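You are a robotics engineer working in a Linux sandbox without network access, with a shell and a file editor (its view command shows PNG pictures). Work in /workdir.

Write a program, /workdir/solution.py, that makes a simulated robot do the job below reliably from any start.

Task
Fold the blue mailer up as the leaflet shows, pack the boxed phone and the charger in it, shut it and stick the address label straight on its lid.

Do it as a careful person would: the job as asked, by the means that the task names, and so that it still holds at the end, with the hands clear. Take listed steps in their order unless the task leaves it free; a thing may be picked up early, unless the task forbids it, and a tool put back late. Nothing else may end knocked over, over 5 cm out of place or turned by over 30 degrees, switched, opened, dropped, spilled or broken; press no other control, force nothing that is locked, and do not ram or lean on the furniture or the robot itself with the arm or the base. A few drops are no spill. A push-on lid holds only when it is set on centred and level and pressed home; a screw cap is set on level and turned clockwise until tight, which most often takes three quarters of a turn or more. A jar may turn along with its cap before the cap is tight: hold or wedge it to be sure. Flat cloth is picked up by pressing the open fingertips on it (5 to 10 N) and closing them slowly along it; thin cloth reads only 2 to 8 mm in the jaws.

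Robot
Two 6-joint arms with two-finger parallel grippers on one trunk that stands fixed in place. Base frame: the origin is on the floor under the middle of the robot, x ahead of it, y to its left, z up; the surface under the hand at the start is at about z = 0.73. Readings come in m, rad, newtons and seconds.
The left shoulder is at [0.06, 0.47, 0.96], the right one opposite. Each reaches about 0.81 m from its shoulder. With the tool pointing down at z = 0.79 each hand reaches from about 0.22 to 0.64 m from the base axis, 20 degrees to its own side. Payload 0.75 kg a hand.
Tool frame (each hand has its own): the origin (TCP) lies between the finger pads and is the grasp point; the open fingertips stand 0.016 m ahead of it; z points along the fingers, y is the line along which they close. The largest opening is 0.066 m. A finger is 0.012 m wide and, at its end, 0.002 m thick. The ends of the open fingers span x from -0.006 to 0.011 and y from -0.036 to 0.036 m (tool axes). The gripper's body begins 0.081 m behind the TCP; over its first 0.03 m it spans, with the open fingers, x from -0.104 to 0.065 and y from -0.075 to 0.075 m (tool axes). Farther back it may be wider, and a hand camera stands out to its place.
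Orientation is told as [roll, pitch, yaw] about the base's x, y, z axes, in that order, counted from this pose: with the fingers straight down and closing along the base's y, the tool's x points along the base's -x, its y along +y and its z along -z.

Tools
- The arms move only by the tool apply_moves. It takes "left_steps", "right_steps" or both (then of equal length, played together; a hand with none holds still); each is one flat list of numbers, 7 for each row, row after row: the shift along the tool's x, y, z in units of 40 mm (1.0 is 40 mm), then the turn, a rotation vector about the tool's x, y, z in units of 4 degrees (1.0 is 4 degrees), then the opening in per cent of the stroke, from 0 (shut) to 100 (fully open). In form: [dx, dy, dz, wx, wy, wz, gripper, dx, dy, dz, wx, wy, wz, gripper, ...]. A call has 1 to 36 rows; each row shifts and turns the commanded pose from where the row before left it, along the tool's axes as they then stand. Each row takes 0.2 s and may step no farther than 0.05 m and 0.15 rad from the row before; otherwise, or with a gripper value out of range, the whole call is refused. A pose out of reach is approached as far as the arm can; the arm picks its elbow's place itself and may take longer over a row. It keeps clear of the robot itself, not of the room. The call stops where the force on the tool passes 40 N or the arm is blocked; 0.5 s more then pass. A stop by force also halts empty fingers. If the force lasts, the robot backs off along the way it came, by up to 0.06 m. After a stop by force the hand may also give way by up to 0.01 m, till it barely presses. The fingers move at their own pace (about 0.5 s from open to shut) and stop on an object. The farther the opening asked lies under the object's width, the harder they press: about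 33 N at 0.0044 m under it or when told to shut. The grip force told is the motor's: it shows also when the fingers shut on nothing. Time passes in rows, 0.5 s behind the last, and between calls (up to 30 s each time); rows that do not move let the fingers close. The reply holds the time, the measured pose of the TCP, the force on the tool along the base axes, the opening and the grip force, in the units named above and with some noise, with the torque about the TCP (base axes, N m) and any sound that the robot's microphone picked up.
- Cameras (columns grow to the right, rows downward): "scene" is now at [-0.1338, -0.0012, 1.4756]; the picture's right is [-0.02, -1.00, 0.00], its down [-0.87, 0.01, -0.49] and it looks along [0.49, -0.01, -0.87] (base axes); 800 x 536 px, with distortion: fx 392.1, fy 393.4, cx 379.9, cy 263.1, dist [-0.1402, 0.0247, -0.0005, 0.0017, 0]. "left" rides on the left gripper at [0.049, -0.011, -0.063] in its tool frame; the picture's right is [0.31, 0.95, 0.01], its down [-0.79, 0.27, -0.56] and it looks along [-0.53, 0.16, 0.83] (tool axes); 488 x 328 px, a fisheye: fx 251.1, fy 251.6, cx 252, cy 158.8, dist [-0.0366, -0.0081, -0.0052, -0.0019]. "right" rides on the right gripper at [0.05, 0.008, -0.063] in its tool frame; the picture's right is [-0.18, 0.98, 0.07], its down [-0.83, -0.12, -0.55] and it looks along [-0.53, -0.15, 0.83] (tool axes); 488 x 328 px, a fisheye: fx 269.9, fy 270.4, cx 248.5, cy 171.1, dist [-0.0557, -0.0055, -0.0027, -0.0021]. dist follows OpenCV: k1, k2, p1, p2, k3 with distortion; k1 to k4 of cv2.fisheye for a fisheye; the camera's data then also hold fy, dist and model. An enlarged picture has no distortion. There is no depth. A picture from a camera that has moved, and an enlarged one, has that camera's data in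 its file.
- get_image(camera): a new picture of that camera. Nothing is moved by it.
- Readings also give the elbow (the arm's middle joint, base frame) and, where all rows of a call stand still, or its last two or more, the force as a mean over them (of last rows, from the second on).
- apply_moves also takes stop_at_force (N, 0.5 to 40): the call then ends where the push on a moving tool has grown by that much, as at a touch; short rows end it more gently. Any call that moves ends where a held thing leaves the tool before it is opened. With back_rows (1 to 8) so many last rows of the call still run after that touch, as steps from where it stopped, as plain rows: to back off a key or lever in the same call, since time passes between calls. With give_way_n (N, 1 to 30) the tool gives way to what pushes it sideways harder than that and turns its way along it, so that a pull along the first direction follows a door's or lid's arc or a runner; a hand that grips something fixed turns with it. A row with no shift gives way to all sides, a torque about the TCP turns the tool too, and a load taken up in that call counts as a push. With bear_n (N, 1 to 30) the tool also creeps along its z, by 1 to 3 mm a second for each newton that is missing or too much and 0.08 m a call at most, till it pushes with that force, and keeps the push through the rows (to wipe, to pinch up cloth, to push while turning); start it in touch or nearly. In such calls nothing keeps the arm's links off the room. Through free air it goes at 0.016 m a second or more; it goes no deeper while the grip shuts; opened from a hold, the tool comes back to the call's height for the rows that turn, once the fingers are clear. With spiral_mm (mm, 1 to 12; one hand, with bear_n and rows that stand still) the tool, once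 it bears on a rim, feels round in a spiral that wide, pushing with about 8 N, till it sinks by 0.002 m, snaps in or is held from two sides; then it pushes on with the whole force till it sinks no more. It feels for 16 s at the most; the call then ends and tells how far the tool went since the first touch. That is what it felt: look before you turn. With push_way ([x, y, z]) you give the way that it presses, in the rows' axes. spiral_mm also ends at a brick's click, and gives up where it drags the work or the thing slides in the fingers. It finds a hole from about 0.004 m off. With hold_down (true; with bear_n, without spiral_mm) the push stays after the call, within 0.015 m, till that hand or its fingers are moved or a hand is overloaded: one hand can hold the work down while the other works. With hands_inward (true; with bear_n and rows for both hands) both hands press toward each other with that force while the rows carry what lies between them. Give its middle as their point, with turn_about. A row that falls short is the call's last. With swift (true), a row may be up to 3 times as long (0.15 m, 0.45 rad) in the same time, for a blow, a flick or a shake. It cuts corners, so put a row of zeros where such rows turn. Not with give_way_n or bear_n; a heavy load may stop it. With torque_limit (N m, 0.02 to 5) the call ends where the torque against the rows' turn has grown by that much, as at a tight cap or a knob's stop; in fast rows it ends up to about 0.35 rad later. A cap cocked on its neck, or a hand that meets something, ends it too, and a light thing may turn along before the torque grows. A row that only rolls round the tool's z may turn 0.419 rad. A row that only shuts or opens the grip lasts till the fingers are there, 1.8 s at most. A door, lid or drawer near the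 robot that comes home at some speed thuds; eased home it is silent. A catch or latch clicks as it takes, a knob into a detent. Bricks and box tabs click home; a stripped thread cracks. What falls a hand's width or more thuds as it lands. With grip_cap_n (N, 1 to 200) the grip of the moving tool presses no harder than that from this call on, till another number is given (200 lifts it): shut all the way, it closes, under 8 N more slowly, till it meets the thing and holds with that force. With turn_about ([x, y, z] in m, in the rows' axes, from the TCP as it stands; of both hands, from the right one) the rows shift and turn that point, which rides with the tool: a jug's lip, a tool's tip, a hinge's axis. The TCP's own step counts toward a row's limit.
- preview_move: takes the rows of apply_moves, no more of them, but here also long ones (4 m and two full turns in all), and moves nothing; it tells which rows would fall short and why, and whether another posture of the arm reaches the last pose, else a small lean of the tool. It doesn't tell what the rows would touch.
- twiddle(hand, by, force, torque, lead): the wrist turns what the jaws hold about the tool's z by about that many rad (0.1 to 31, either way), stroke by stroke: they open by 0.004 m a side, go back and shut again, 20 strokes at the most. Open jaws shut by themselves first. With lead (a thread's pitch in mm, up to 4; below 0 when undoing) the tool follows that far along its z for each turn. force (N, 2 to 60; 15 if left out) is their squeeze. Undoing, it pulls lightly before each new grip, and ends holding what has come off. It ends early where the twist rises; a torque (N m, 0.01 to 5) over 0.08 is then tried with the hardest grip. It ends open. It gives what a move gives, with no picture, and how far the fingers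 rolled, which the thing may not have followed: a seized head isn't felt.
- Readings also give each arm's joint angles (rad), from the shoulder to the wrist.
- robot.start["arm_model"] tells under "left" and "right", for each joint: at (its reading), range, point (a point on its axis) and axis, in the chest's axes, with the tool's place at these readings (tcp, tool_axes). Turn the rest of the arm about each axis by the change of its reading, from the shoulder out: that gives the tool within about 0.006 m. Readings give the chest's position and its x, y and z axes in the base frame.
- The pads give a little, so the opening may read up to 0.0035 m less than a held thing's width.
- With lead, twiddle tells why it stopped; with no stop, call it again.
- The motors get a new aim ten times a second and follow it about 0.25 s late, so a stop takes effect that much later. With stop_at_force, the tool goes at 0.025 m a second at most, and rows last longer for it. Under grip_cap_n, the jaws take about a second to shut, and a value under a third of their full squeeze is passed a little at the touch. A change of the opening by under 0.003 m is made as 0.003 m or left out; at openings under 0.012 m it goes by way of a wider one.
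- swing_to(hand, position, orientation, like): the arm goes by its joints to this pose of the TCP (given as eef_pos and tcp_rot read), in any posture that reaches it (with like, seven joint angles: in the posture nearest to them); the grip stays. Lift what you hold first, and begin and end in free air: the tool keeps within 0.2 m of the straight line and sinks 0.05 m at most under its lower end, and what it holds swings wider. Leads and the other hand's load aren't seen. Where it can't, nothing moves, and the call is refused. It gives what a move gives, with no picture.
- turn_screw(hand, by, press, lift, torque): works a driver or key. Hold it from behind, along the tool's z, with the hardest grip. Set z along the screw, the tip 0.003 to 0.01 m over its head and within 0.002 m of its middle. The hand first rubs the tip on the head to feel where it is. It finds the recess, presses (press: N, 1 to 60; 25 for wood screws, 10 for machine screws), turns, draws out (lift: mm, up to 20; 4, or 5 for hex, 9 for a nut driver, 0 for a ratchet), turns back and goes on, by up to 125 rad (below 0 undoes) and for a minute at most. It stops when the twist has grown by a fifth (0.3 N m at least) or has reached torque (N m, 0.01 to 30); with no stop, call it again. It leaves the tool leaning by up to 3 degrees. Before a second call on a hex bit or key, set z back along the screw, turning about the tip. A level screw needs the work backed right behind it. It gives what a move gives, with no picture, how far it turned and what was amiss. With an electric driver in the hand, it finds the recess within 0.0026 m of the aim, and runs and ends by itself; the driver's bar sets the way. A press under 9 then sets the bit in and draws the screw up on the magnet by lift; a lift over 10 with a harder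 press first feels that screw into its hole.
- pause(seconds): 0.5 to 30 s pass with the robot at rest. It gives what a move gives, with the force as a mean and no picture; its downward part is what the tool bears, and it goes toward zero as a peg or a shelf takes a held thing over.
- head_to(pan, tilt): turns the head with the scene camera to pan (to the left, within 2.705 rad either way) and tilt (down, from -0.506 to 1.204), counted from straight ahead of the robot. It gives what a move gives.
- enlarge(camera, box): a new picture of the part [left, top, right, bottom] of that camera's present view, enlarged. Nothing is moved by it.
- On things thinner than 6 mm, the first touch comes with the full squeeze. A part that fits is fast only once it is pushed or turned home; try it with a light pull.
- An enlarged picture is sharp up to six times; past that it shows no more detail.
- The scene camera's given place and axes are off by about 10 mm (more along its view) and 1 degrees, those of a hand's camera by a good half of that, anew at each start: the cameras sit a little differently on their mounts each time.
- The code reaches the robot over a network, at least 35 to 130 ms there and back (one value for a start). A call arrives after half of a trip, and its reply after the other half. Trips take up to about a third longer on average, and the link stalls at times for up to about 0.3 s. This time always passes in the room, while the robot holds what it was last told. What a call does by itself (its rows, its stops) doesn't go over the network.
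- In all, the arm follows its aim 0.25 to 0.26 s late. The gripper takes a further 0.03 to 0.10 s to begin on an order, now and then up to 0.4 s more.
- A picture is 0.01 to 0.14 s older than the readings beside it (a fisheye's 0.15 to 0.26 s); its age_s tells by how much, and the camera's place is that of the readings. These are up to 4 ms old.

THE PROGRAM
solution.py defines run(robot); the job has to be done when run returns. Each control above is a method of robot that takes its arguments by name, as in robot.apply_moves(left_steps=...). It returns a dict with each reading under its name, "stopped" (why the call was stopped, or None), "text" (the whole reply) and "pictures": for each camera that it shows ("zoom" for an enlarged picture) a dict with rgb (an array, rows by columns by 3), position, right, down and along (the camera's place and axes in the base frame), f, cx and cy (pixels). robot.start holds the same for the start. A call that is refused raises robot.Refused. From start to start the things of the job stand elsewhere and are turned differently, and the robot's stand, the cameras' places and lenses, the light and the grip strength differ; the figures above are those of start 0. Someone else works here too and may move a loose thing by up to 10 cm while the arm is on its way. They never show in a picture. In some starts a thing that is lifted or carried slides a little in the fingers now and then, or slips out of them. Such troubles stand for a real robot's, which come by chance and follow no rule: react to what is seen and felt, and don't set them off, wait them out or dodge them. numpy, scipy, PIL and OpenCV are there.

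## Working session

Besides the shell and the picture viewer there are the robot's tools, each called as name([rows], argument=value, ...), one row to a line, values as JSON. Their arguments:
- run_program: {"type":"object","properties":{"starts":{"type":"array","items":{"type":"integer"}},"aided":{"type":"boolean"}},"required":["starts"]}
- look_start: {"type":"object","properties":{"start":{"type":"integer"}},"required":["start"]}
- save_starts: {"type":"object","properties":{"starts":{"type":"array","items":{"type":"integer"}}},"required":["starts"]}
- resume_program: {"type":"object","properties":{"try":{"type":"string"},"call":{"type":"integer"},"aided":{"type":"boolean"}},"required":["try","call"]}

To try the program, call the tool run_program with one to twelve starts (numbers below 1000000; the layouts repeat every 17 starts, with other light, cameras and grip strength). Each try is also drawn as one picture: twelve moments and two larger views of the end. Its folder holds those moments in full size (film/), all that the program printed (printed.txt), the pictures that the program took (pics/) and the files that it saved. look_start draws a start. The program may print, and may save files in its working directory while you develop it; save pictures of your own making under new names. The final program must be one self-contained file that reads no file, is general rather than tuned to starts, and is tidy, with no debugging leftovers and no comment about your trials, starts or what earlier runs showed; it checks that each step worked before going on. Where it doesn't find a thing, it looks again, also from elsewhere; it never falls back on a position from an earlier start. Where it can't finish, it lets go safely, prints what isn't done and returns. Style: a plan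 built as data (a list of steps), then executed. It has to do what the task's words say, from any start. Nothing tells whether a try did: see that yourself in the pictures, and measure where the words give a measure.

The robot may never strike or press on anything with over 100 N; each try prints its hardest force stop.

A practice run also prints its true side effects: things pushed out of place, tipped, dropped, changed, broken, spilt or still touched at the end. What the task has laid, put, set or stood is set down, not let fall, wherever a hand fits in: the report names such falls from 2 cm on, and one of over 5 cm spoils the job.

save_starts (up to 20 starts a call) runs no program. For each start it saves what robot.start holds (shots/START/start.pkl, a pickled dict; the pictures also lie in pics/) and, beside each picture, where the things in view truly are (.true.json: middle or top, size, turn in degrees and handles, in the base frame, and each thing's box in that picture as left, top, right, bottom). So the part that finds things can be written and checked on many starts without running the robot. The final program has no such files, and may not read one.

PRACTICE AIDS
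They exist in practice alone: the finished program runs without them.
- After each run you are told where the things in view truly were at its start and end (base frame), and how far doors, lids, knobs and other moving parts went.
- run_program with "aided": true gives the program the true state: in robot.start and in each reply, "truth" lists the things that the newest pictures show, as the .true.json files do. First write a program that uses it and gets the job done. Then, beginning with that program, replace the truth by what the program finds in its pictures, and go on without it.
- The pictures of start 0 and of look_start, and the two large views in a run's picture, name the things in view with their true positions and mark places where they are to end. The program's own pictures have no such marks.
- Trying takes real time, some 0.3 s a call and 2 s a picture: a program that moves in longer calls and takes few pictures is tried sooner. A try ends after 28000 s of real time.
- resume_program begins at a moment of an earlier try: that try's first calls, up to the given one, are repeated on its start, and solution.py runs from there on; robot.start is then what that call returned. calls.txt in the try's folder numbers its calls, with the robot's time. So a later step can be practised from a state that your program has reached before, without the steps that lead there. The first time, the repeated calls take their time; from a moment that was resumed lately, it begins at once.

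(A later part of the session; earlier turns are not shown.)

```bash
cd /workdir && sed -n 1,330p src/h_job.py
```

```text
# The job

MIRROR = np.diag([1.0, -1.0, 1.0, 1.0])
LID_TOP = 60.5
NEAREST = 0.285


class Hands:
    """Simple moves at the mailer. They are written for the left hand and mirrored for the right one."""

    def __init__(self, body):
        self.body = body
        self.box = None
        self.angles = {name: 0.0 for name in PANELS}
        self.things = {}
        self.grips = {}
        self.spins = {hand: 150 for hand in HANDS}

    def at(self, hand, tip, axes, opening=0, finger=0, force=(0, 0, 0), on=np.eye(4), frame=None):
        """An aim for one fingertip (finger is 1 or -1), or for the middle between the two."""
        frame = self.box if frame is None else frame
        point = mm(2, finger * opening / 2, 16)
        T, force = on @ pose(axes, mm(*tip) - axes @ point), np.array(force, float)
        if hand == "right":
            T, point, force = MIRROR @ T @ MIRROR, point * [1, -1, 1], force * [1, -1, 1]
        return Aim(frame @ T, frame[:3, :3] @ force, point, opening / 1000)

    def play(self, paths, step=30, **options):
        self.body.move(paths, step=step / 1000, **options)

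    def go(self, hand, *aims, **options):
        self.play({hand: aims}, **options)

    def wait(self, seconds):
        self.body.call("pause", seconds=seconds)

    def gripped(self, hand, what, low=1, high=4):
        width = 1000 * self.body.reply[hand + "_grip_width"]
        if not low <= width <= high:
            raise Trouble(f"the {hand} hand has no hold on the {what}")
        return width

    def miss(self, hand):
        goal = self.body.arms[hand].goal
        return apply(self.body.where(hand), goal.at) - apply(goal.T, goal.at)

    def let_go(self, hand, way=(0, 0, 60)):
        T = self.body.arms[hand].goal.T
        self.go(hand, Aim(T), Aim(pose(p=self.box[:3, :3] @ (mm(*way) * [1, SIDE[hand], 1])) @ T), step=20)

    def release(self, hand, opening=20):
        """Unload the hand, open it and draw it back along its fingers."""
        T = self.body.arms[hand].goal.T
        self.grips.pop(hand, None)
        self.go(hand, Aim(T), Aim(T, opening=opening / 1000), rest=2, step=5, grip_cap_n=200)
        self.go(hand, Aim(T @ pose(p=mm(0, 0, -70))), step=20)

    def rest_aim(self, hand):
        return self.at(hand, (-20, 215, 135), lean(80, 15, np.clip(self.spins[hand], 35, 225)), 20)

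    def park(self, **spins):
        """Bring the named hands to rest beside the mailer, then give them these spins."""
        for hand in spins.keys() & self.grips.keys():
            self.release(hand)
        paths = {hand: [self.rest_aim(hand)] for hand in spins}
        self.spins.update(spins)
        paths = {hand: path + [self.rest_aim(hand)] for hand, path in paths.items()
                 if not np.allclose(self.rest_aim(hand).T, self.body.arms[hand].goal.T, atol=0.03)}
        if paths:
            self.play(paths)
        for hand in spins:
            if self.body.arms[hand].adrift:
                self.body.swing(hand, self.rest_aim(hand).T)

    def park_free_hands(self):
        self.park(**{hand: self.spins[hand] for hand in HANDS if hand not in self.grips})

    def hold_down(self, hand, x, y, axes, force=20):
        def tips(z, force=0):
            return self.at(hand, (x, y, z), axes, force=(0, 0, -force))

        self.go(hand, tips(75), tips(9))
        self.go(hand, tips(3), tips(2, force), step=4)

    def hold_front(self, hand):
        def jaws(z, opening, force=0):
            return self.at(hand, (-52, 45 + 0.33 * z, z), lean(90, 18, 270), opening, force=(0, 0, -force))

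        self.park(**{hand: 240})
        self.go(hand, jaws(85, 40), jaws(22, 26), step=20)
        self.go(hand, jaws(22, 8), jaws(22, 0), jaws(22, 0), jaws(22, 0), jaws(22, 0, 14), step=5)
        self.grips[hand] = "front"
        self.gripped(hand, "front wall")

    def on_side(self, hand, z, opening=0, force=0, roll=0):
        return self.at(hand, (-5 - 0.16 * z, 90, z), tilted(-12.5, roll, 180), opening, force=(0, 0, -force))

    def hold_side(self, hand):
        """Hold the mailer by its finished side wall, else by the two ears."""
        if self.grips.get(hand) == "side":
            return
        if self.angles[hand + " inner"] > 170:
            self.park(**{hand: 180})
            self.go(hand, self.on_side(hand, 85, 30), self.on_side(hand, 20, 26), step=20)
            self.go(hand, *[self.on_side(hand, 20)] * 4, self.on_side(hand, 20, 0, 10))
            self.gripped(hand, "side wall", 6, 11)
        else:
            self.clamp_ears(hand)
        self.grips[hand] = "side"

    def on_ears(self, hand, z, opening, force=0):
        return self.at(hand, (11 - 0.1 * z, 89.5, z), tilted(-26, 0, 0), opening, force=(0, 0, -force))

    def clamp_ears(self, hand):
        """Stand on the floor astride the ears, and shut on them while the other hand keeps the back wall upright."""
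        other, lid = OTHER[hand], self.angles["lid"]
        self.park(left=0, right=0)
        self.go(hand, self.on_ears(hand, 85, 40), self.on_ears(hand, 10, 40), step=20)
        self.go(hand, self.on_ears(hand, 4, 40, 12), step=4)
        self.pinch_wing(other, 35)
        self.go(other, *[self.on_wing(other, -lid / 4.5, back, lid + 2, 35) for back in span(self.angles["back"], 88, 12)],
                step=8)
        self.angles.update(back=88)
        self.go(hand, *[self.on_ears(hand, 8, opening) for opening in (40, 20, 8, 8, 8)], self.on_ears(hand, 4, 8, 12), step=4)
        self.go(hand, self.on_ears(hand, 4, 0, 12), rest=3)
        self.gripped(hand, "ears")

    def on_wing(self, hand, wing, back, lid, rise=0):
        return self.at(hand, (176, 110, 1.5), turn(EZ, -rise) @ lean(90, 90, 0),
                       on=panel_pose("left wing", {"left wing": wing, "back": back, "lid": lid}))

    def pinch_wing(self, hand, rise=0):
        """Take the lid's wing from the side; near the table the hand comes from above to keep its rail clear."""
        back, lid, wing = self.angles["back"], self.angles["lid"], self.angles[hand + " wing"]
        slope = np.interp(back + lid, [15, 36, 60, 75], [40, 25, 10, 0])
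        place = spot("left wing", {"back": back, "lid": lid, "left wing": wing}, (176, 108, 1.5))[0]
        axes = panel_pose("left wing", {"back": back, "lid": lid, "left wing": slope})[:3, :3]
        axes = axes @ turn(EZ, -rise) @ lean(90, 90, 0)
        self.go(hand, self.at(hand, (90, 200, 125), lean(65, 25, 15), 44), self.at(hand, place - 55 * axes[:, 2], axes, 44))
        self.go(hand, self.at(hand, place, axes, 44), step=15)
        self.go(hand, self.on_wing(hand, slope, back, lid, rise), rest=3, step=3)
        self.grips[hand] = "wing"
        self.gripped(hand, "wing")

    def on_flap(self, hand, lid, flap, opening=0, off=0, force=0):
        return self.at(hand, (242.5 + 0.14 * off, 57 + off, 1.5), turn(EZ, -8) @ lean(90, 90, 0), opening,
                       force=(0, 0, -force), on=panel_pose("flap", {"back": 90, "lid": lid, "flap": flap}))

    def hold_flap(self, hand):
        if self.grips.get(hand) == "flap":
            return
        now = self.angles["lid"], self.angles["flap"]
        opening = 18 if self.angles[hand + " wing"] > 45 else 36
        self.park(**{hand: 240 - 0.8 * now[1]})
        self.go(hand, self.at(hand, (30, 185, 180), lean(75, 50, self.spins[hand]), opening),
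                self.on_flap(hand, *now, opening, 55), self.on_flap(hand, *now, opening), step=20)
        self.go(hand, self.on_flap(hand, *now), rest=3)
        self.grips[hand] = "flap"
        self.gripped(hand, "tuck flap")

    def bend(self, hand, lid, flap, force=0):
        """With the tuck flap in the hand, bring the lid and the flap to these angles."""
        now = np.array([self.angles["lid"], self.angles["flap"]])
        way = np.linspace(now, (lid, flap), 2 + int(np.abs(now - (lid, flap)).max() / 20))
        self.angles.update(lid=lid, flap=flap)
        self.go(hand, *[self.on_flap(hand, *angles, force=force) for angles in way[1:]], step=12)

    def move_mailer(self, goal):
        """Carry the mailer along the table by a wall, or drag it by its two flat sides."""
        def tips(hand, z, force=0):
            x, back = (40, 12) if self.angles["back"] < 15 else (20, 0)
            return self.at(hand, (x, 123, z), tilted(back, 6, 90), force=(0, 0, -force))

        def moved(hand, push):
            aim = self.body.arms[hand].goal
            T = goal @ inv(self.box) @ aim.T
            force = push * (0.75 * unit(T[:3, 3] - aim.T[:3, 3]) - EZ)
            return [Aim(aim.T, force, aim.at), Aim(T, force, aim.at), Aim(T, aim.force, aim.at)]

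        if self.angles["right inner"] > 170:
            self.park(left=self.spins["left"])
            self.hold_side("right")
            self.go("right", *moved("right", 0), step=8)
            self.box = goal
        elif self.angles["front"] > 70:
            self.park(right=self.spins["right"])
            self.hold_front("left")
            self.go("left", *moved("left", 0), step=8)
            self.box = goal
            self.release("left", 24)
        else:
            self.park(left=90, right=90)
            self.play({hand: [tips(hand, 80), tips(hand, 9)] for hand in HANDS})
            self.play({hand: [tips(hand, 3), tips(hand, 2, 10)] for hand in HANDS}, step=4)
            self.play({hand: moved(hand, 10) for hand in HANDS}, step=8)
            self.box = goal
            self.play({hand: [tips(hand, 3), tips(hand, 80)] for hand in HANDS}, step=20)


class Folder(Hands):
    """The folds. Card springs back by about half, so each one is bent well past square and held there."""

    # For each angle of an ear: the hand's lean backward and outward, its spin and its opening.
    EAR_HAND = {"back": np.array([(0, -2, 26, 265, 62), (20, -4, 26, 262, 57), (40, -5, 24, 255, 50),
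                                  (60, -7, 20, 250, 38), (80, -14, 13, 246, 22), (100, -17, 8, 240, 8),
                                  (120, -21, 3, 238, 0), (140, -25, 2, 236, 0), (160, -29, 2, 238, 0)]),
                "front": np.array([(0, -3, 12, 240, 0), (90, -11, 10, 240, 0), (160, -3, 12, 240, 0)])}

    def prise(self, edge, azimuth, sway, spin, top, gap):
        """Pin the card behind a crease with one finger, and tip the panel's edge up with the other."""
        out = turn(EZ, azimuth)[:, 0]
        crease, pin, axes = np.cross(out, EZ), np.array([*edge, 0.0]) - (66 - gap) * out, lean(azimuth + 90, sway, spin)
        inner = -np.sign(axes[:, 1] @ out)

        def jaws(angle, z, force=0, width=66, opening=None):
            aim = self.at("left", pin + z * EZ, turn(crease, angle) @ axes, width, inner, (0, 0, -force))
            aim.opening = (width if opening is None else opening) / 1000
            return aim

        self.go("left", jaws(-3, 70), jaws(-3, 11))
        self.go("left", jaws(-3, 4), jaws(-3, 2, 14), step=4)
        self.go("left", *[jaws(angle, 2, 14, 57, 54) for angle in (-3, -3, *span(-3, 1, 0.3))], grip={"left": 0.054},
                grip_cap_n=9)
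        self.go("left", *[jaws(angle, 2, 14, 58, 0) for angle in (1, top)], grip={"left": 0}, step=5, grip_cap_n=13)
        width = self.gripped("left", "card's edge", 42, 64)
        self.go("left", jaws(top, 3, 0, width), grip={"left": width / 1000}, step=5)
        self.go("left", jaws(top, 10), jaws(top, 20), grip={"left": STROKE}, step=10, grip_cap_n=200)
        self.go("left", jaws(0, 70))

    def prise_wing(self):
        self.park(left=0, right=240)
        self.go("left", self.at("left", (120, 140, 100), lean(180, 15, 0), 66))
        self.prise((166, 131.8), 90, 30, 0, 25, 5)

    def prise_front(self):
        self.park(left=240, right=240)
        self.prise((-110, 40), 180, -10, 270, 34, 3.5)

    def raise_back(self):
        """Scoop up the lifted wing and swing the lid and the back wall up by it."""
        def scoop(y, z, opening=36):
            return self.at("left", (176, y, z), lean(90, 45, 0), opening, -1)

        self.park(left=0, right=240)
        self.hold_down("right", -10, 55, lean(90, 15, 250))
        if self.angles["back"] > 12:
            self.pinch_wing("left")
        else:
            self.go("left", scoop(150, 60), scoop(142, 9))
            self.go("left", scoop(136, 3), scoop(120, 3), step=8)
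            self.go("left", scoop(104, 16, 30), self.on_wing("left", 40, 0, 0), step=6, rest=3)
            self.gripped("left", "wing")
        self.swing_back(75, 6)
        self.let_go("right", (-20, 30, 60))
        self.park(right=240)
        self.swing_back(116, 6)
        self.wait(4)
        self.swing_back(58, 0)
        self.release("left", 40)

    def swing_back(self, back, lid):
        way = span(self.angles["back"], back, 15)[1:]
        wings = np.interp(way, [15, 30, 45, 75, 90, 142], [40, 35, 20, 0, 0, -18])
        self.angles.update({"back": back, "left wing": wings[-1]})
        self.go("left", *[self.on_wing("left", wing, angle, lid) for wing, angle in zip(wings, way)], step=12)

    def fold_front(self):
        def finger(angle, push=1):
            axes = turn(EY, -3) @ lean(90, np.interp(angle, [30, 100], [10, 25]), 270)
            place, normal = spot("front", {"front": angle}, (-110 if angle < 90 and push else -95, 42, 0))
            force = 8 * normal
            if angle < 90 and push:
                place, force = place - 15 * EZ, 6 * normal + [3 * normal[2], 0, -2 * normal[0] * normal[2]]
            return self.at("left", place, axes, np.interp(angle, [35, 95], [66, 30]) if push else 30, 1, push * force)

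        start = self.angles["front"]
        x, y, z = spot("front", self.angles, (-110, 42, 0))[0]
        upright = turn(EY, -3) @ lean(90, 10, 270)
        self.park(left=240, right=240)
        self.hold_down("right", 35, 12, lean(90, 30, 270))
        self.go("left", self.at("left", (x - 6, y, z + 50), upright, 66, 1),
                self.at("left", (x - 6, y, z + 12), upright, 66, 1))
        self.go("left", self.at("left", (x - 5, y, max(3, z - 15)), upright, 66, 1), step=10)
        self.angles["front"] = 140
        self.go("left", *map(finger, span(max(20, start), 144, 14)), step=6)
        self.wait(14)
        self.angles["front"] = 85
        self.go("left", *[finger(angle, 0) for angle in (125, 105, 85, 75)], step=10)
        self.let_go("left", (0, 30, 60))
        self.let_go("right", (0, 35, 70))

    def fold_back(self):
        self.park(left=0, right=240)
        self.hold_down("right", -22, 55, lean(90, 15, 250))
        self.pinch_wing("left")
        self.swing_back(83, 6)
        self.let_go("right", (-10, 30, 80))
        self.park(right=240)
        self.swing_back(146, 8)
        self.wait(18)
        self.swing_back(86, 2)
        self.release("left", 40)

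    def fold_ear(self, hand, wall, peak):
        def finger(angle, force=3, off=0, up=0):
            *attitude, opening = (np.interp(angle, table[:, 0], column) for column in table.T[1:])
            axes = tilted(*attitude)
            outer = np.sign(axes[0, 1])
            place, normal = touching(ear, {wall: self.angles[wall], ear: angle},
                                     (88 if wall == "back" else -88, np.interp(angle, [20, 60], [127, 124])),
                                     axes, [outer] if opening > 1 else [-1, 1])
            return self.at(hand, place - off * normal - up * axes[:, 2], axes, opening, outer, force * normal)

        ear, table, start = f"left {wall} ear", self.EAR_HAND[wall], self.angles[f"{hand} {wall} ear"]
        self.go(hand, finger(start, 0, 10, 50), finger(start, 0, 10), step=20)
        self.go(hand, *map(finger, span(start + 15, peak, 20)), step=8)
        self.wait(5)
        self.angles[f"{hand} {wall} ear"] = 90
        self.go(hand, finger(145, 0), finger(120, 0), finger(98, 0), finger(98, 0, 8, 45), step=12)
        self.park(**{hand: 240})

    def fold_back_ear(self, hand):
        """The other hand stands on the floor, and its rail props the lid."""
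        def prop(z, force=0, axes=tilted(-13, 10, 262)):
            return self.at(other, (-3 - 0.1 * z, 48 + 0.28 * z, z), axes, force=(0, 0, -force))

        other = OTHER[hand]
        self.park(left=240, right=240)
```

```bash
cd /workdir && sed -n 330,640p src/h_job.py
```

```text
        self.park(left=240, right=240)
        self.go(other, self.at(other, (-30, 100, 100), tilted(-13, 10, 262)), prop(80), prop(9), step=20)
        self.go(other, prop(3), prop(2, 20), step=4)
        self.angles["back"] = 63
        self.go(other, prop(2, 20, tilted(9, 16, 280)), step=6)
        self.fold_ear(hand, "back", 170)
        self.go(other, prop(2, 20), prop(3), prop(80), step=15)

    def fold_front_ear(self, hand):
        self.park(**{hand: 240})
        self.hold_front(OTHER[hand])
        self.angles["front"] = 90
        self.fold_ear(hand, "front", 164)
        self.release(OTHER[hand])

    def crease_side(self, hand):
        """Hold the outer wall down and tip the mailer over it."""
        def tipped(angle, force):
            R = turn(EX, -SIDE[hand] * angle)
            T = self.box @ pose(R, crease - R @ crease) @ inv(self.box) @ hold.T
            return Aim(T, (0, 0, -force), apply(inv(T) @ self.box, crease))

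        other, crease = OTHER[hand], mm(0, 93.4 * SIDE[hand], 0)
        self.hold_side(other)
        hold = self.body.arms[other].goal
        self.park(**{hand: 180})
        self.hold_down(hand, -20, 145, tilted(-4, 14, 180), 14)
        self.go(other, tipped(0, 0), tipped(17, 4), tipped(34, 4), step=12, rest=20)
        self.go(other, tipped(17, 0), tipped(6, 0), step=12)
        self.let_go(hand, (0, 20, 70))
        self.go(other, tipped(0, 0), hold, step=12)

    def raise_side(self, hand):
        """Scoop up the side's lifted edge with the lower of the open fingers."""
        def scoop(angle, reach, up=0):
            place = spot("left outer", {"left outer": angle}, (-20, 215.1 - reach, 0))[0]
            return self.at(hand, place + up * EZ, lean(86, np.interp(angle, [10, 60], [42, 28]), 180), 66, 1)

        self.hold_side(OTHER[hand])
        self.park(**{hand: 180})
        self.go(hand, scoop(0, -10, 70), scoop(0, -8, 14))
        self.go(hand, scoop(0, -3, 4), scoop(2, 12), step=5)
        self.angles[hand + " outer"] = 29
        self.go(hand, *[scoop(angle, 16) for angle in span(15, 88, 15)], step=10, rest=8)
        self.go(hand, scoop(65, 16), scoop(48, 14), scoop(32, 10), scoop(30, -14), scoop(30, -14, 45), step=12)

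    def roll_side(self, hand):
        """Push the outer wall upright, roll the inner wall over the ears and work its tab into the slot."""
        def pushing(outer, force=2, off=0, up=0):
            axes = lean(86, np.interp(outer + roll, [50, 85], [42, 22]), 180)
            place, _ = touching("left inner", {"left outer": outer, "left inner": roll}, (-20, 171), axes)
            return self.at(hand, place + off * EY - up * axes[:, 2], axes, 0, -1, (0, -force, 0))

        def rolling(angle):
            place, normal = spot("left inner", {"left outer": 90, "left inner": angle},
                                 (angle / 15 - 20, np.interp(angle, [25, 50, 100, 150], [177, 181, 183, 199]), 0))
            back, out = (np.interp(angle, [30, 65, 90, 130], keys) for keys in ([1, 1, -2, -12], [22, 22, 18, 0]))
            reach = (np.interp(angle, [30, 75, 95], [112, 103, 96]) - place[1]) / np.cos(np.radians(out))
            return self.at(hand, place + np.interp(angle, [20, 90], [2, 0]) * EY, tilted(back, out, 180), reach, -1,
                           4 * normal - [0, 2, 2 * (angle > 100)])

        self.hold_side(OTHER[hand])
        self.park(**{hand: 180})
        outer, roll = self.angles[hand + " outer"], self.angles[hand + " inner"]
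        self.go(hand, pushing(outer, 0, 16, 70), pushing(outer, 0, 14), step=20)
        self.angles.update({hand + " outer": 90, hand + " inner": 180})
        self.go(hand, *map(pushing, span(outer, 85, 12)), *map(rolling, span(roll + 25, 175, 13)), step=6)
        self.go(hand, self.on_side(hand, 20, 24), self.on_side(hand, 11, 24, 3), step=3)
        clicks = self.body.clicks
        self.go(hand, self.on_side(hand, 12), step=3, rest=4)
        self.gripped(hand, "rolled wall", 6, 12)
        for _ in range(3):
            caught = self.body.clicks > clicks
            self.go(hand, *[self.on_side(hand, 16, 0, 20, roll) for roll in (-10, -10, -10, 0)], step=3)
            state(self)
            if caught:
                break
        self.release(hand, 24)

    def open_lid_wide(self):
        """Bend the lid back, out of the way of the side walls and of the things that go in."""
        self.clamp_ears("right")
        self.go("right", self.on_ears("right", 4, 0, 19))
        way = span(self.angles["lid"], -70, 15)[1:]
        self.angles.update(back=80, lid=-35)
        self.go("left", *[self.on_wing("left", -lid / 4.5, 88, lid, 35) for lid in way], step=12)
        self.wait(4)
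        self.go("left", *[self.on_wing("left", -lid / 4.5, 88, lid, 35) for lid in (-52, -35)], step=12)
        self.release("left", 40)
        self.release("right")

    def fold_flap(self):
        self.hold_flap("left")
        self.bend("left", 0, self.angles["flap"], 6)
        self.bend("left", 0, 138, 6)
        self.wait(8)
        self.bend("left", 0, 75, 6)

    def fold_wing(self, hand):
        def finger(angle, force=3, off=0, out=0):
            axes = lean(np.interp(angle, [0, 60, 150], [75, 90, 108]), 72, 180)
            place, normal = touching("left wing", {"back": 90, "left wing": angle}, (165, 122), axes)
            return self.at(hand, place - off * normal - out * axes[:, 2], axes, force=force * normal)

        start = self.angles[hand + " wing"]
        self.hold_flap(OTHER[hand])
        if hand in self.grips:
            self.release(hand)
        else:
            self.park(**{hand: 180})
        self.bend(OTHER[hand], 0, 75, 6)
        self.go(hand, self.at(hand, (45, 195, 150), lean(75, 72, 180)), finger(start, 0, 14, 50), finger(start, 0, 14))
        self.go(hand, *map(finger, span(start, 155, 20)), step=8)
        self.wait(4)
        self.angles[hand + " wing"], self.spins[hand] = 90, 180
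        self.go(hand, finger(135, 0), finger(110, 0), finger(90, 0), finger(90, 0, 0, 40), step=12)

    def on_lid(self, hand, lid, reach, y, axes, force=0, off=0):
        place, normal = spot("lid", {"back": 90, "lid": lid}, (110.4 + reach, y, -off))
        return self.at(hand, place, axes, force=force * normal)

    def shut_lid(self):
        """The right hand leads the lid down while the left one pushes the tuck flap in behind the front wall."""
        def lead(lid, force=3.5, off=1):
            return self.on_lid("right", lid, 50, 4, tilted(20, 54, 175), force, off)

        def tuck(lid, flap, off=0, up=0):
            axes = tilted(-18, 14, 195)
            place, normal = touching("flap", {"back": 90, "lid": lid, "flap": flap},
                                     (np.interp(lid, [54, 66], [252, 241]), 0), axes)
            return self.at("left", place - off * normal + up * EZ, axes, force=5 * normal * (off == 0))

        if self.angles["lid"] < 40:
            self.hold_flap("left")
            self.park(right=180)
            self.bend("left", 48, 78)
        else:
            self.park(left=180, right=180)
        lid, flap = self.angles["lid"], self.angles["flap"]
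        self.go("right", self.at("right", (30, 130, 150), tilted(10, 40, 180)), lead(lid, 0, 40), lead(lid, 0, 9))
        self.go("right", lead(lid), step=3)
        if "left" in self.grips:
            self.release("left", 16)
        self.angles.update(lid=53)
        self.go("right", lead(53), step=3)
        self.go("left", self.at("left", (-70, 120, 120), lean(70, 40, 160)), tuck(53, flap, 14, 10))
        self.go("left", *[tuck(53, angle) for angle in span(flap, 116, 14)], step=4)
        self.angles.update(lid=66, flap=104)
        self.play({"left": [tuck(59, 116), tuck(66, 112)], "right": [lead(59), lead(67)]}, step=3)
        self.go("left", tuck(66, 100, 3), tuck(66, 100, 16, 25), self.at("left", (-65, 60, 135), tilted(0, 15, 180)), step=20)
        self.angles.update(lid=85, flap=93)
        self.go("right", lead(76), lead(85), step=3)
        self.press_lid()
        self.go("right", lead(85, 0), lead(85, 0, 13), step=3)
        self.let_go("right", (0, 20, 40))
        self.spins.update(left=180)
        self.park(right=180)
        self.wait(10)
        self.leave_lid()

    def press_lid(self):
        self.go("left", *[self.on_lid("left", 90, 80, 45, tilted(0, 15, 180), 0, off) for off in (50, 16)])
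        self.go("left", self.on_lid("left", 90, 80, 45, tilted(0, 15, 180), 5), step=3, rest=2)

    def leave_lid(self):
        self.go("left", *[self.on_lid("left", 90, 80, 45, tilted(0, 15, 180), 0, off) for off in (0, 8)], step=2)
        self.let_go("left", (0, 20, 50))


class Packer(Folder):
    """Handles the phone, the charger and the label."""

    LABEL_PLACE = pose(p=mm(1, -16, LID_TOP))

    def reaching(self, place):
        """The left hand's lean at a place on the table: away from the robot close by, toward the shoulder far off."""
        x, y, _ = shoulder("left") - place
        if place[0] < NEAREST:
            return 0, 12
        return np.degrees(np.arctan2(y, x)), np.degrees(np.arcsin(np.clip((np.hypot(x, y) - 0.56) / 0.215, 0, 0.6)))

    def slide(self, name, goal):
        """Press two fingertips on a thing and slide it over the table."""
        def tips(place, z, force=(0, 0, 0)):
            return self.at("left", (0, 0, z), lean(azimuth, tilt, 100), 24, force=force, frame=pose(p=place))

        for attempt in range(4):
            start = self.things[name].T[:3, 3]
            azimuth, tilt = max(self.reaching(start), self.reaching(goal), key=lambda needed: needed[1])
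            self.go("left", tips(start, 90), tips(start, 35), rest=1)
            if self.stays(name, "left"):
                break
        force = 4 * unit(goal - start) - 9 * EZ
        self.go("left", tips(start, 8))
        self.go("left", tips(start, 0), tips(start, 0, -9 * EZ), step=4)
        self.go("left", tips(start, 0, force), tips(goal, 0, force), tips(goal, 0, -9 * EZ), step=8)
        self.go("left", tips(goal, 0), tips(goal, 90), step=20)

    def pick(self, name):
        def jaws(z, opening):
            return self.at("left", (0, 0, z), axes, opening, frame=frame)

        for attempt in range(4):
            thing = self.things[name]
            frame = pose(p=[*thing.T[:2, 3], self.box[2, 3]])
            self.spins["left"] = (np.degrees(yaw_of(thing.T)) - 60) % 180 + 60
            axes = lean(0, 0, self.spins["left"])
            self.go("left", jaws(110, 66), jaws(55, 66), rest=1)
            if self.stays(name, "left"):
                break
        else:
            raise Trouble(f"the {name} doesn't stay put")
        thing = self.things[name]
        frame = flat_pose(*thing.T[:2, 3], self.box[2, 3], wrap(2 * (yaw_of(thing.T) - np.radians(self.spins["left"]))) / 2)
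        self.go("left", jaws(40, 66), jaws(24, 66), step=7, rest=1)
        frame[:2, 3] -= self.miss("left")[:2]
        self.go("left", jaws(22, 66), jaws(5, 66), step=5, rest=1)
        if self.miss("left")[2] > 0.006:
            raise Trouble(f"a finger has landed on the {name}")
        self.go("left", jaws(5, 0), grip={"left": 0}, grip_cap_n=20, rest=6)
        width = self.gripped("left", name, 1000 * thing.size[1] - 7, 1000 * thing.size[1] + 4)
        self.grips["left"] = name
        self.go("left", jaws(40, 0), step=10, carrying=True)
        return width

    def pack(self, name, level):
        """Lay a thing lengthwise in the middle of the mailer, on what lies there up to this level."""
        def jaws(x, y, z, opening=0):
            return self.at("left", (x, y, z), lean(0, 0, 90), opening)

        self.park(left=90, right=self.spins["right"])
        width = self.pick(name)
        self.spins["left"] = 90
        self.go("left", jaws(-15, 205, 45), jaws(-10, 185, 88), jaws(-2, 0, 88), step=20, carrying=True)
        y = -self.slipped(name)
        self.go("left", jaws(-2, y, 88), jaws(-1, y, level + 25), step=15, carrying=True)
        self.go("left", jaws(-1, y, level + 5), step=4, rest=1)
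        self.gripped("left", name, width - 3, width + 3)
        self.go("left", jaws(-1, y, level + 5, width + 5), grip={"left": (width + 5) / 1000}, grip_cap_n=200, rest=2)
        self.grips.pop("left", None)
        self.go("left", jaws(-1, y, level + 11, width + 9), jaws(-1, y, level + 25, width + 10), step=4)
        self.go("left", jaws(-4, y, 90, width + 10))

    def on_label(self, frame, azimuth, dip, opening=0, off=0, up=0):
        """An aim at the label's near right corner, which overhangs the feeder."""
        return self.at("right", np.array([-30, 19, up]) + off * turn(EZ, azimuth)[:, 0],
                       lean(azimuth, 90 - dip, azimuth + 90), opening, frame=frame)

    def peel(self):
        """Take the label off its feeder, and tell from which direction it is held."""
        def room(way):
            aim = self.on_label(self.things[LABEL].T, *way, 20, 20)
            return min(0.012, PLATFORM.clearance(apply(aim.T, wireframe(hand_parts("right", 0.02)))).min())

        for attempt in range(4):
            frame, way = self.things[LABEL].T, max([(109, 12), (106, 20), (103, 28), (101, 35), (98, 42)], key=room)
            self.go("right", self.on_label(frame, 100, 40, 20, 30, 60), self.on_label(frame, *way, 20, 25), rest=1)
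            if self.stays(LABEL, "scene"):
                break
        else:
            raise Trouble("the label's feeder doesn't stay put")
        frame = self.things[LABEL].T
        self.go("right", self.on_label(frame, *way, 20), step=5, rest=1)
        self.go("right", self.on_label(frame, *way), step=4, rest=4)
        self.grips["right"] = LABEL
        self.go("right", self.on_label(frame, *way, up=40), step=2.5)
        self.go("right", self.on_label(frame, *way, up=70))
        return way[0]

    def on_print(self, y, z, force=0, opening=40):
        return self.at("left", (0, y, z), tilted(0, 12, 90), opening, force=(0, 0, -force), on=self.LABEL_PLACE)

    def lay_label(self):
        """The left hand keeps the lid down while the label's edge lands, then pins that edge."""
        self.park(left=90, right=190)
        azimuth = self.peel()
        frame = self.box @ self.LABEL_PLACE
        self.go("right", self.on_label(frame, azimuth, 15, up=70), self.on_label(frame, azimuth, 15, up=45), step=20)
        frame = self.straightened(frame)
        self.go("left", self.on_print(55, 60), self.on_print(55, 10))
        self.go("left", self.on_print(55, 0, 5), step=4)
        self.go("right", self.on_label(frame, azimuth, 15, up=40), self.on_label(frame, azimuth, 15, up=12), step=3)
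        self.go("left", self.on_print(55, 0), self.on_print(50, 14), self.on_print(18, 14), self.on_print(18, 0),
                self.on_print(18, 0, 5), step=5)
        self.go("right", self.on_label(frame, azimuth, 15, 10, up=12), rest=3)
        self.grips.pop("right", None)
        self.go("right", self.on_label(frame, azimuth, 15, 10, 26, 12), step=2)
        self.go("right", self.on_label(frame, 100, 35, 10, 70, 70))
        self.park(right=190)
        self.go("left", self.on_print(18, 0), self.on_print(18, 15), step=5)
        for y, opening in product((0, -20, 20), (20, 60)):
            self.go("left", *[self.on_print(y, z, force, opening)
                              for z, force in ((14, 0), (0, 0), (0, 6), (0, 6), (0, 6), (0, 0), (14, 0))], step=5)
        self.let_go("left")
```

```bash
cd /workdir && cat src/i_plan.py
```

```text
class Rehearsal(Packer):
    """Goes through steps without moving, and notes where the hands and the card would be, in the mailer's frame."""

    def __init__(self, job, steps):
        super().__init__(copy.copy(job.body))
        self.body.arms = copy.deepcopy(job.body.arms)
        self.box, self.angles = flat_pose(0.34, 0, job.box[2, 3], 0), dict(job.angles)
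        self.poses, self.points = {hand: [] for hand in HANDS}, [card_points(self.angles)]
        for hand, arm in self.body.arms.items():
            arm.goal, arm.adrift = self.rest_aim(hand), False
            self.go(hand, arm.goal)
        self.move_mailer(self.box @ pose(p=mm(0, 1, 0)))
        for step in steps:
            step.action(self, *step.arguments)
            self.park_free_hands()
            self.angles.update(step.expected())
            self.points.append(card_points(self.angles))
        if self.angles["flap"] < 45:
            self.move_mailer(self.box @ pose(p=mm(0, 1, 0)))
        points = np.vstack(self.points)
        points = points[points[:, 2].argsort()]
        self.points = points[np.unique(np.round(points[:, :2] / 0.008), axis=0, return_index=True)[1]]

    def play(self, paths, **options):
        for aims in self.body.waypoints(paths, 0.03, 0):
            for hand, aim in zip(paths, aims):
                self.body.arms[hand].goal, self.body.arms[hand].opening = aim, aim.opening
                self.poses[hand].append(inv(self.box) @ aim.T)
                self.points.append(apply(self.poses[hand][-1], wireframe(hand_parts(hand, aim.opening), 5)))

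    def wait(self, seconds):
        pass

    def gripped(self, hand, what, low=1, high=4):
        return (low + high) / 2

    def pick(self, name):
        return 55

    def slipped(self, name):
        return 0

    def peel(self):
        return 109

    def straightened(self, frame):
        return frame

    def margins(self, box, obstacles):
        """The room (about mm) that joints and obstacles would leave with the mailer at this pose."""
        margins = [1000 * block.clearance(apply(box, self.points)).min() - 5 for block in obstacles]
        above = self.points[self.points[:, 2] > 0.02]
        margins.append(1000 * PLATFORM.clearance(apply(box, above)).min() - 2)
        for hand, poses in self.poses.items():
            q = inverse(hand, box @ np.array(poses[::3]))
            margins += [140 * (1.17 - q[:, 1].max()), 70 * (q[:, 2].min() - 0.5), 140 * (q[:, 4].min() - 0.26),
                        140 * (3.0 - np.abs(q[:, 3::2]).max())]
        return np.array(margins)


def card_points(angles):
    return np.vstack([np.linspace(face, np.roll(face, 1, 0), 8).reshape(-1, 3)
                      for face in (slab(name, angles)[0] for name in PANELS)])


class Job(Packer):
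    """Looks, chooses where to work, and carries out and checks the steps."""

    def survey(self):
        """Find the blank, and calibrate the arms and cameras on pictures of it."""
        body = self.body
        for hand in HANDS:
            body.swing(hand, self.aside(hand))
        body.call("head_to", pan=0, tilt=0.95)
        self.wide = body.look("scene")
        blank, share = find_blank(self.wide, 0.73)
        view = self.zoom(apply(blank, mm(60, 0, 0)), 0.29)
        sightings = [(view, match_blank(view, blank))]
        if share < 0.5 or sightings[0][1] is None:
            raise Trouble("the flat mailer isn't in sight")
        blank = calibrate(body, sightings, blank)[0]
        middle = flat_pose(np.clip(blank[0, 3], 0.3, 0.36), np.clip(blank[1, 3], -0.05, 0.05), blank[2, 3], 0)
        for *tip, azimuth, tilt, spin in VIEWPOINTS:
            self.play({hand: [self.at(hand, tip, lean(azimuth, tilt, spin), 66, frame=middle)] for hand in HANDS}, rest=2)
            for hand in HANDS:
                body.arms[hand].learn_lag(body.reply)
                view = body.look(hand)
                edges = match_blank(view, blank)
                sightings += [(view, edges)] if edges else []
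        blank, error = calibrate(body, sightings, blank)
        if error > 1.2 or min(sum(view.camera == hand for view, _ in sightings) for hand in HANDS) < 4:
            raise Trouble("the pictures of the flat mailer don't agree")
        self.box = blank
        self.play({hand: [Aim(self.aside(hand))] for hand in HANDS})
        for name in (PHONE, CHARGER, LABEL):
            self.locate(name)

    def aside(self, hand):
        return pose(DOWN, (0.26, 0.42 * SIDE[hand], 0.99))

    def zoom(self, middle, half):
        pixel = self.wide.project(middle)
        half = np.array([1, 0.67]) * half * self.wide.f[0] / np.linalg.norm(middle - self.wide.T[:3, 3])
        pixel = np.clip(pixel, half, self.wide.size - half)
        return self.body.look("scene", [*pixel - half, *pixel + half])

    def stays(self, name, camera):
        """Look at a thing anew, and tell whether it is still where it was."""
        before = self.things[name].T
        self.locate(name, camera)
        after = self.things[name].T
        return np.linalg.norm(after[:2, 3] - before[:2, 3]) < 0.012 and abs(wrap(2 * (yaw_of(after) - yaw_of(before)))) < 0.4

    def work_pose(self, rehearsal, box, angles, enough=6):
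        """The pose for the mailer, within an unhindered push from this one, that leaves the rehearsed steps most room."""
        def cost(T):
            lack = np.maximum(24 - rehearsal.margins(T, obstacles), 0)
            return np.sqrt((lack ** 2).sum()) + 12 * abs(yaw_of(T)) + 30 * np.linalg.norm(T[:3, 3] - box[:3, 3])

        def unhindered(T):
            room = [min(block.clearance(apply(blend(box, T, s), card)).min() for block in obstacles[1:])
                    for s in np.linspace(0, 1, 8)]
            return min(room) > min(0.008, room[0] - 0.002)

        obstacles, card = [BACKDROP, self.things[LABEL], feeder_of(self.things[LABEL])], card_points(angles)
        best = np.array([0.35, 0.03, 0])
        for pitch, count in ((0.025, 4), (0.01, 2), (0.004, 1)):
            near = best + pitch * np.array(list(product(range(-count, count + 1), repeat=3))) * [1, 1, 5]
            poses = sorted([box] + [flat_pose(x, y, box[2, 3], yaw) for x, y, yaw in near], key=cost)
            goal = next(filter(unhindered, poses))
            best = np.array([*goal[:2, 3], yaw_of(goal)])
        room = [rehearsal.margins(T, obstacles).min() for T in (box, goal)]
        return box if room[0] > min(enough, room[1] - 4) else goal

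    def make_room(self, steps):
        """Move the mailer to a good place for a whole stage, or again when it has drifted into a tight one."""
        for enough in (6 if steps in PLAN else -1, 1):
            if self.angles["flap"] > 45:
                return
            goal = self.work_pose(Rehearsal(self, steps), self.box, self.angles, enough)
            if goal is self.box:
                return
            self.move_mailer(goal)
            self.park_free_hands()
            self.see()

    def swept(self):
        """The points near the table that the card and the hands will pass in the course of the job."""
        ahead, points = copy.copy(self), []
        for steps in PLAN:
            rehearsal = Rehearsal(ahead, steps)
            goal = self.work_pose(rehearsal, ahead.box, ahead.angles)
            points += [apply(blend(ahead.box, goal, s), card_points(ahead.angles)) for s in np.linspace(0.2, 1, 5)]
            points.append(apply(goal, rehearsal.points))
            ahead.box, ahead.angles = goal, rehearsal.angles
        points = np.vstack(points)
        points = points[points[:, 2] < self.box[2, 3] + 0.03]
        return np.unique(np.round(points / 0.006) * 0.006 * [1, 1, 0], axis=0)

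    def clear_table(self):
        """Slide the phone and the charger out of the way of the folding and into easy reach."""
        def lack(name, shift):
            thing, other = self.things[name], self.things[CHARGER if name == PHONE else PHONE]
            way = [thing._replace(T=pose(p=s * shift) @ thing.T) for s in np.linspace(0, 1, 6)]
            passing = [block.clearance(np.vstack([blank, other.points()]) * [1, 1, 0]).min() for block in way]
            (near, _, _), (far, left, _) = way[-1].points().min(0), way[-1].points().max(0)
            return np.maximum([0.014 - way[-1].clearance(swept).min(),
                               0.035 - way[-1].clearance(other.points() * [1, 1, 0]).min(),
                               np.linalg.norm((way[-1].T[:3, 3] - shoulder("left"))[:2]) - 0.56,
                               3 * (min(0.006, passing[0] - 0.001) - min(passing)),
                               min(0.22 - near, -shift[0]), NEAREST - way[-1].T[0, 3], min(far - 0.58, shift[0]), min(left - 0.46, shift[1])], 0).sum()

        swept, blank = self.swept(), apply(self.box, card_points(self.angles))
        shifts = [mm(x, y, 0) for x in range(-165, 166, 15) for y in range(-45, 256, 15)]
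        for name in sorted((PHONE, CHARGER), key=lambda name: -self.things[name].T[1, 3]) * 2:
            now = lack(name, np.zeros(3))
            if now > 0.005:
                shift = min(shifts, key=lambda shift: lack(name, shift) + 0.02 * np.linalg.norm(shift))
                if lack(name, shift) < now - 0.004:
                    self.slide(name, self.things[name].T[:3, 3] + shift + 0.006 * unit(shift))
                    self.go("left", Aim(self.aside("left")))
                    self.locate(name)

    def stand_clear(self):
        """Let go of everything safely and bring the hands to rest."""
        for hand in HANDS:
            if self.grips.get(hand) in (PHONE, CHARGER):
                self.set_down(hand)
        for hand in HANDS:
            if not np.allclose(self.body.arms[hand].goal.T, self.rest_aim(hand).T, atol=0.03):
                self.release(hand, min(66, 1000 * self.body.reply[hand + "_grip_width"] + 14))
        self.park(**self.spins)

    def set_down(self, hand):
        T = self.body.arms[hand].goal.T
        try:
            self.go(hand, Aim(pose(p=(self.box[2, 3] + TIP + 0.004 - T[2, 3]) * EZ) @ T), step=5, stop_at_force=12)
        except Trouble:
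            self.body.resync(hand)

    def done(self, step):
        if callable(step.goal):
            return step.goal(self, *step.arguments)
        return all(low <= self.angles[name] <= high for name, (low, _, high) in step.goal.items())

    def carry_out(self, step, following):
        for attempt in range(4):
            if self.done(step):
                return
            try:
                self.make_room([step] + following)
                step.action(self, *step.arguments)
                self.park_free_hands()
            except Trouble as trouble:
                print(f"{step.name}: {trouble}")
                self.stand_clear()
            self.angles.update(step.expected())
            self.see(*step.expected())
        if not self.done(step):
            raise Trouble("it didn't work in four tries")


class Step(namedtuple("Step", "name action arguments goal")):
    """The goal is a check, or gives for some creases the least, the usual and the greatest angle afterwards."""

    def expected(self):
        return {} if callable(self.goal) else {name: usual for name, (_, usual, _) in self.goal.items()}


VIEWPOINTS = [(50, 150, 170, 0, 10, 180), (70, 150, 115, 0, 25, 180), (20, 170, 110, 90, 5, 140),
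              (40, 140, 130, 180, 25, 100), (80, 150, 105, 0, 0, 80), (40, 150, 120, 180, 25, 30),
              (0, 140, 110, 30, 30, 90), (0, 130, 120, 100, 15, 200)]

# The steps of one stage are done with the mailer in one place.
PLAN = [
    [Step("lift the edge of a wing", Job.prise_wing, (), {"left wing": (7, 11, 40)}),
     Step("raise the back wall", Job.raise_back, (), {"back": (38, 50, 100)})],
    [Step("lift the edge of the front wall", Job.prise_front, (), {"front": (8, 13, 100)}),
     Step("fold the front wall up", Job.fold_front, (), {"front": (81, 88, 105)}),
     Step("fold the back wall up", Job.fold_back, (), {"back": (70, 80, 100)}),
     *[Step(f"fold the {hand} {wall} ear in", action, (hand,), {f"{hand} {wall} ear": (78, 90, 115)})
       for wall, action in (("back", Job.fold_back_ear), ("front", Job.fold_front_ear)) for hand in HANDS]],
    [Step("bend the lid back", Job.open_lid_wide, (), {"lid": (-55, -34, -26)})],
    *[[Step(f"crease the {hand} side wall", Job.crease_side, (hand,), {hand + " outer": (6, 11, 95)}),
       Step(f"raise the {hand} side wall", Job.raise_side, (hand,), {hand + " outer": (20, 29, 95)}),
       Step(f"roll and lock the {hand} side wall", Job.roll_side, (hand,),
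            {hand + " outer": (85, 90, 95), hand + " inner": (174, 180, 186)})] for hand in HANDS[::-1]],
    [Step("pack the boxed phone", Job.pack, (PHONE, 3), lambda job, *a: job.packed(*a)),
     Step("pack the charger", Job.pack, (CHARGER, 20), lambda job, *a: job.packed(*a))],
    [Step("fold the tuck flap", Job.fold_flap, (), {"flap": (62, 75, 110)}),
     *[Step(f"fold the {hand} wing", Job.fold_wing, (hand,), {hand + " wing": (84, 92, 120)}) for hand in HANDS[::-1]],
     Step("shut the lid", Job.shut_lid, (), {"lid": (86, 90, 96), "flap": (80, 90, 110)}),
     Step("stick the address label on", Job.lay_label, (), lambda job: job.labelled())]]
```

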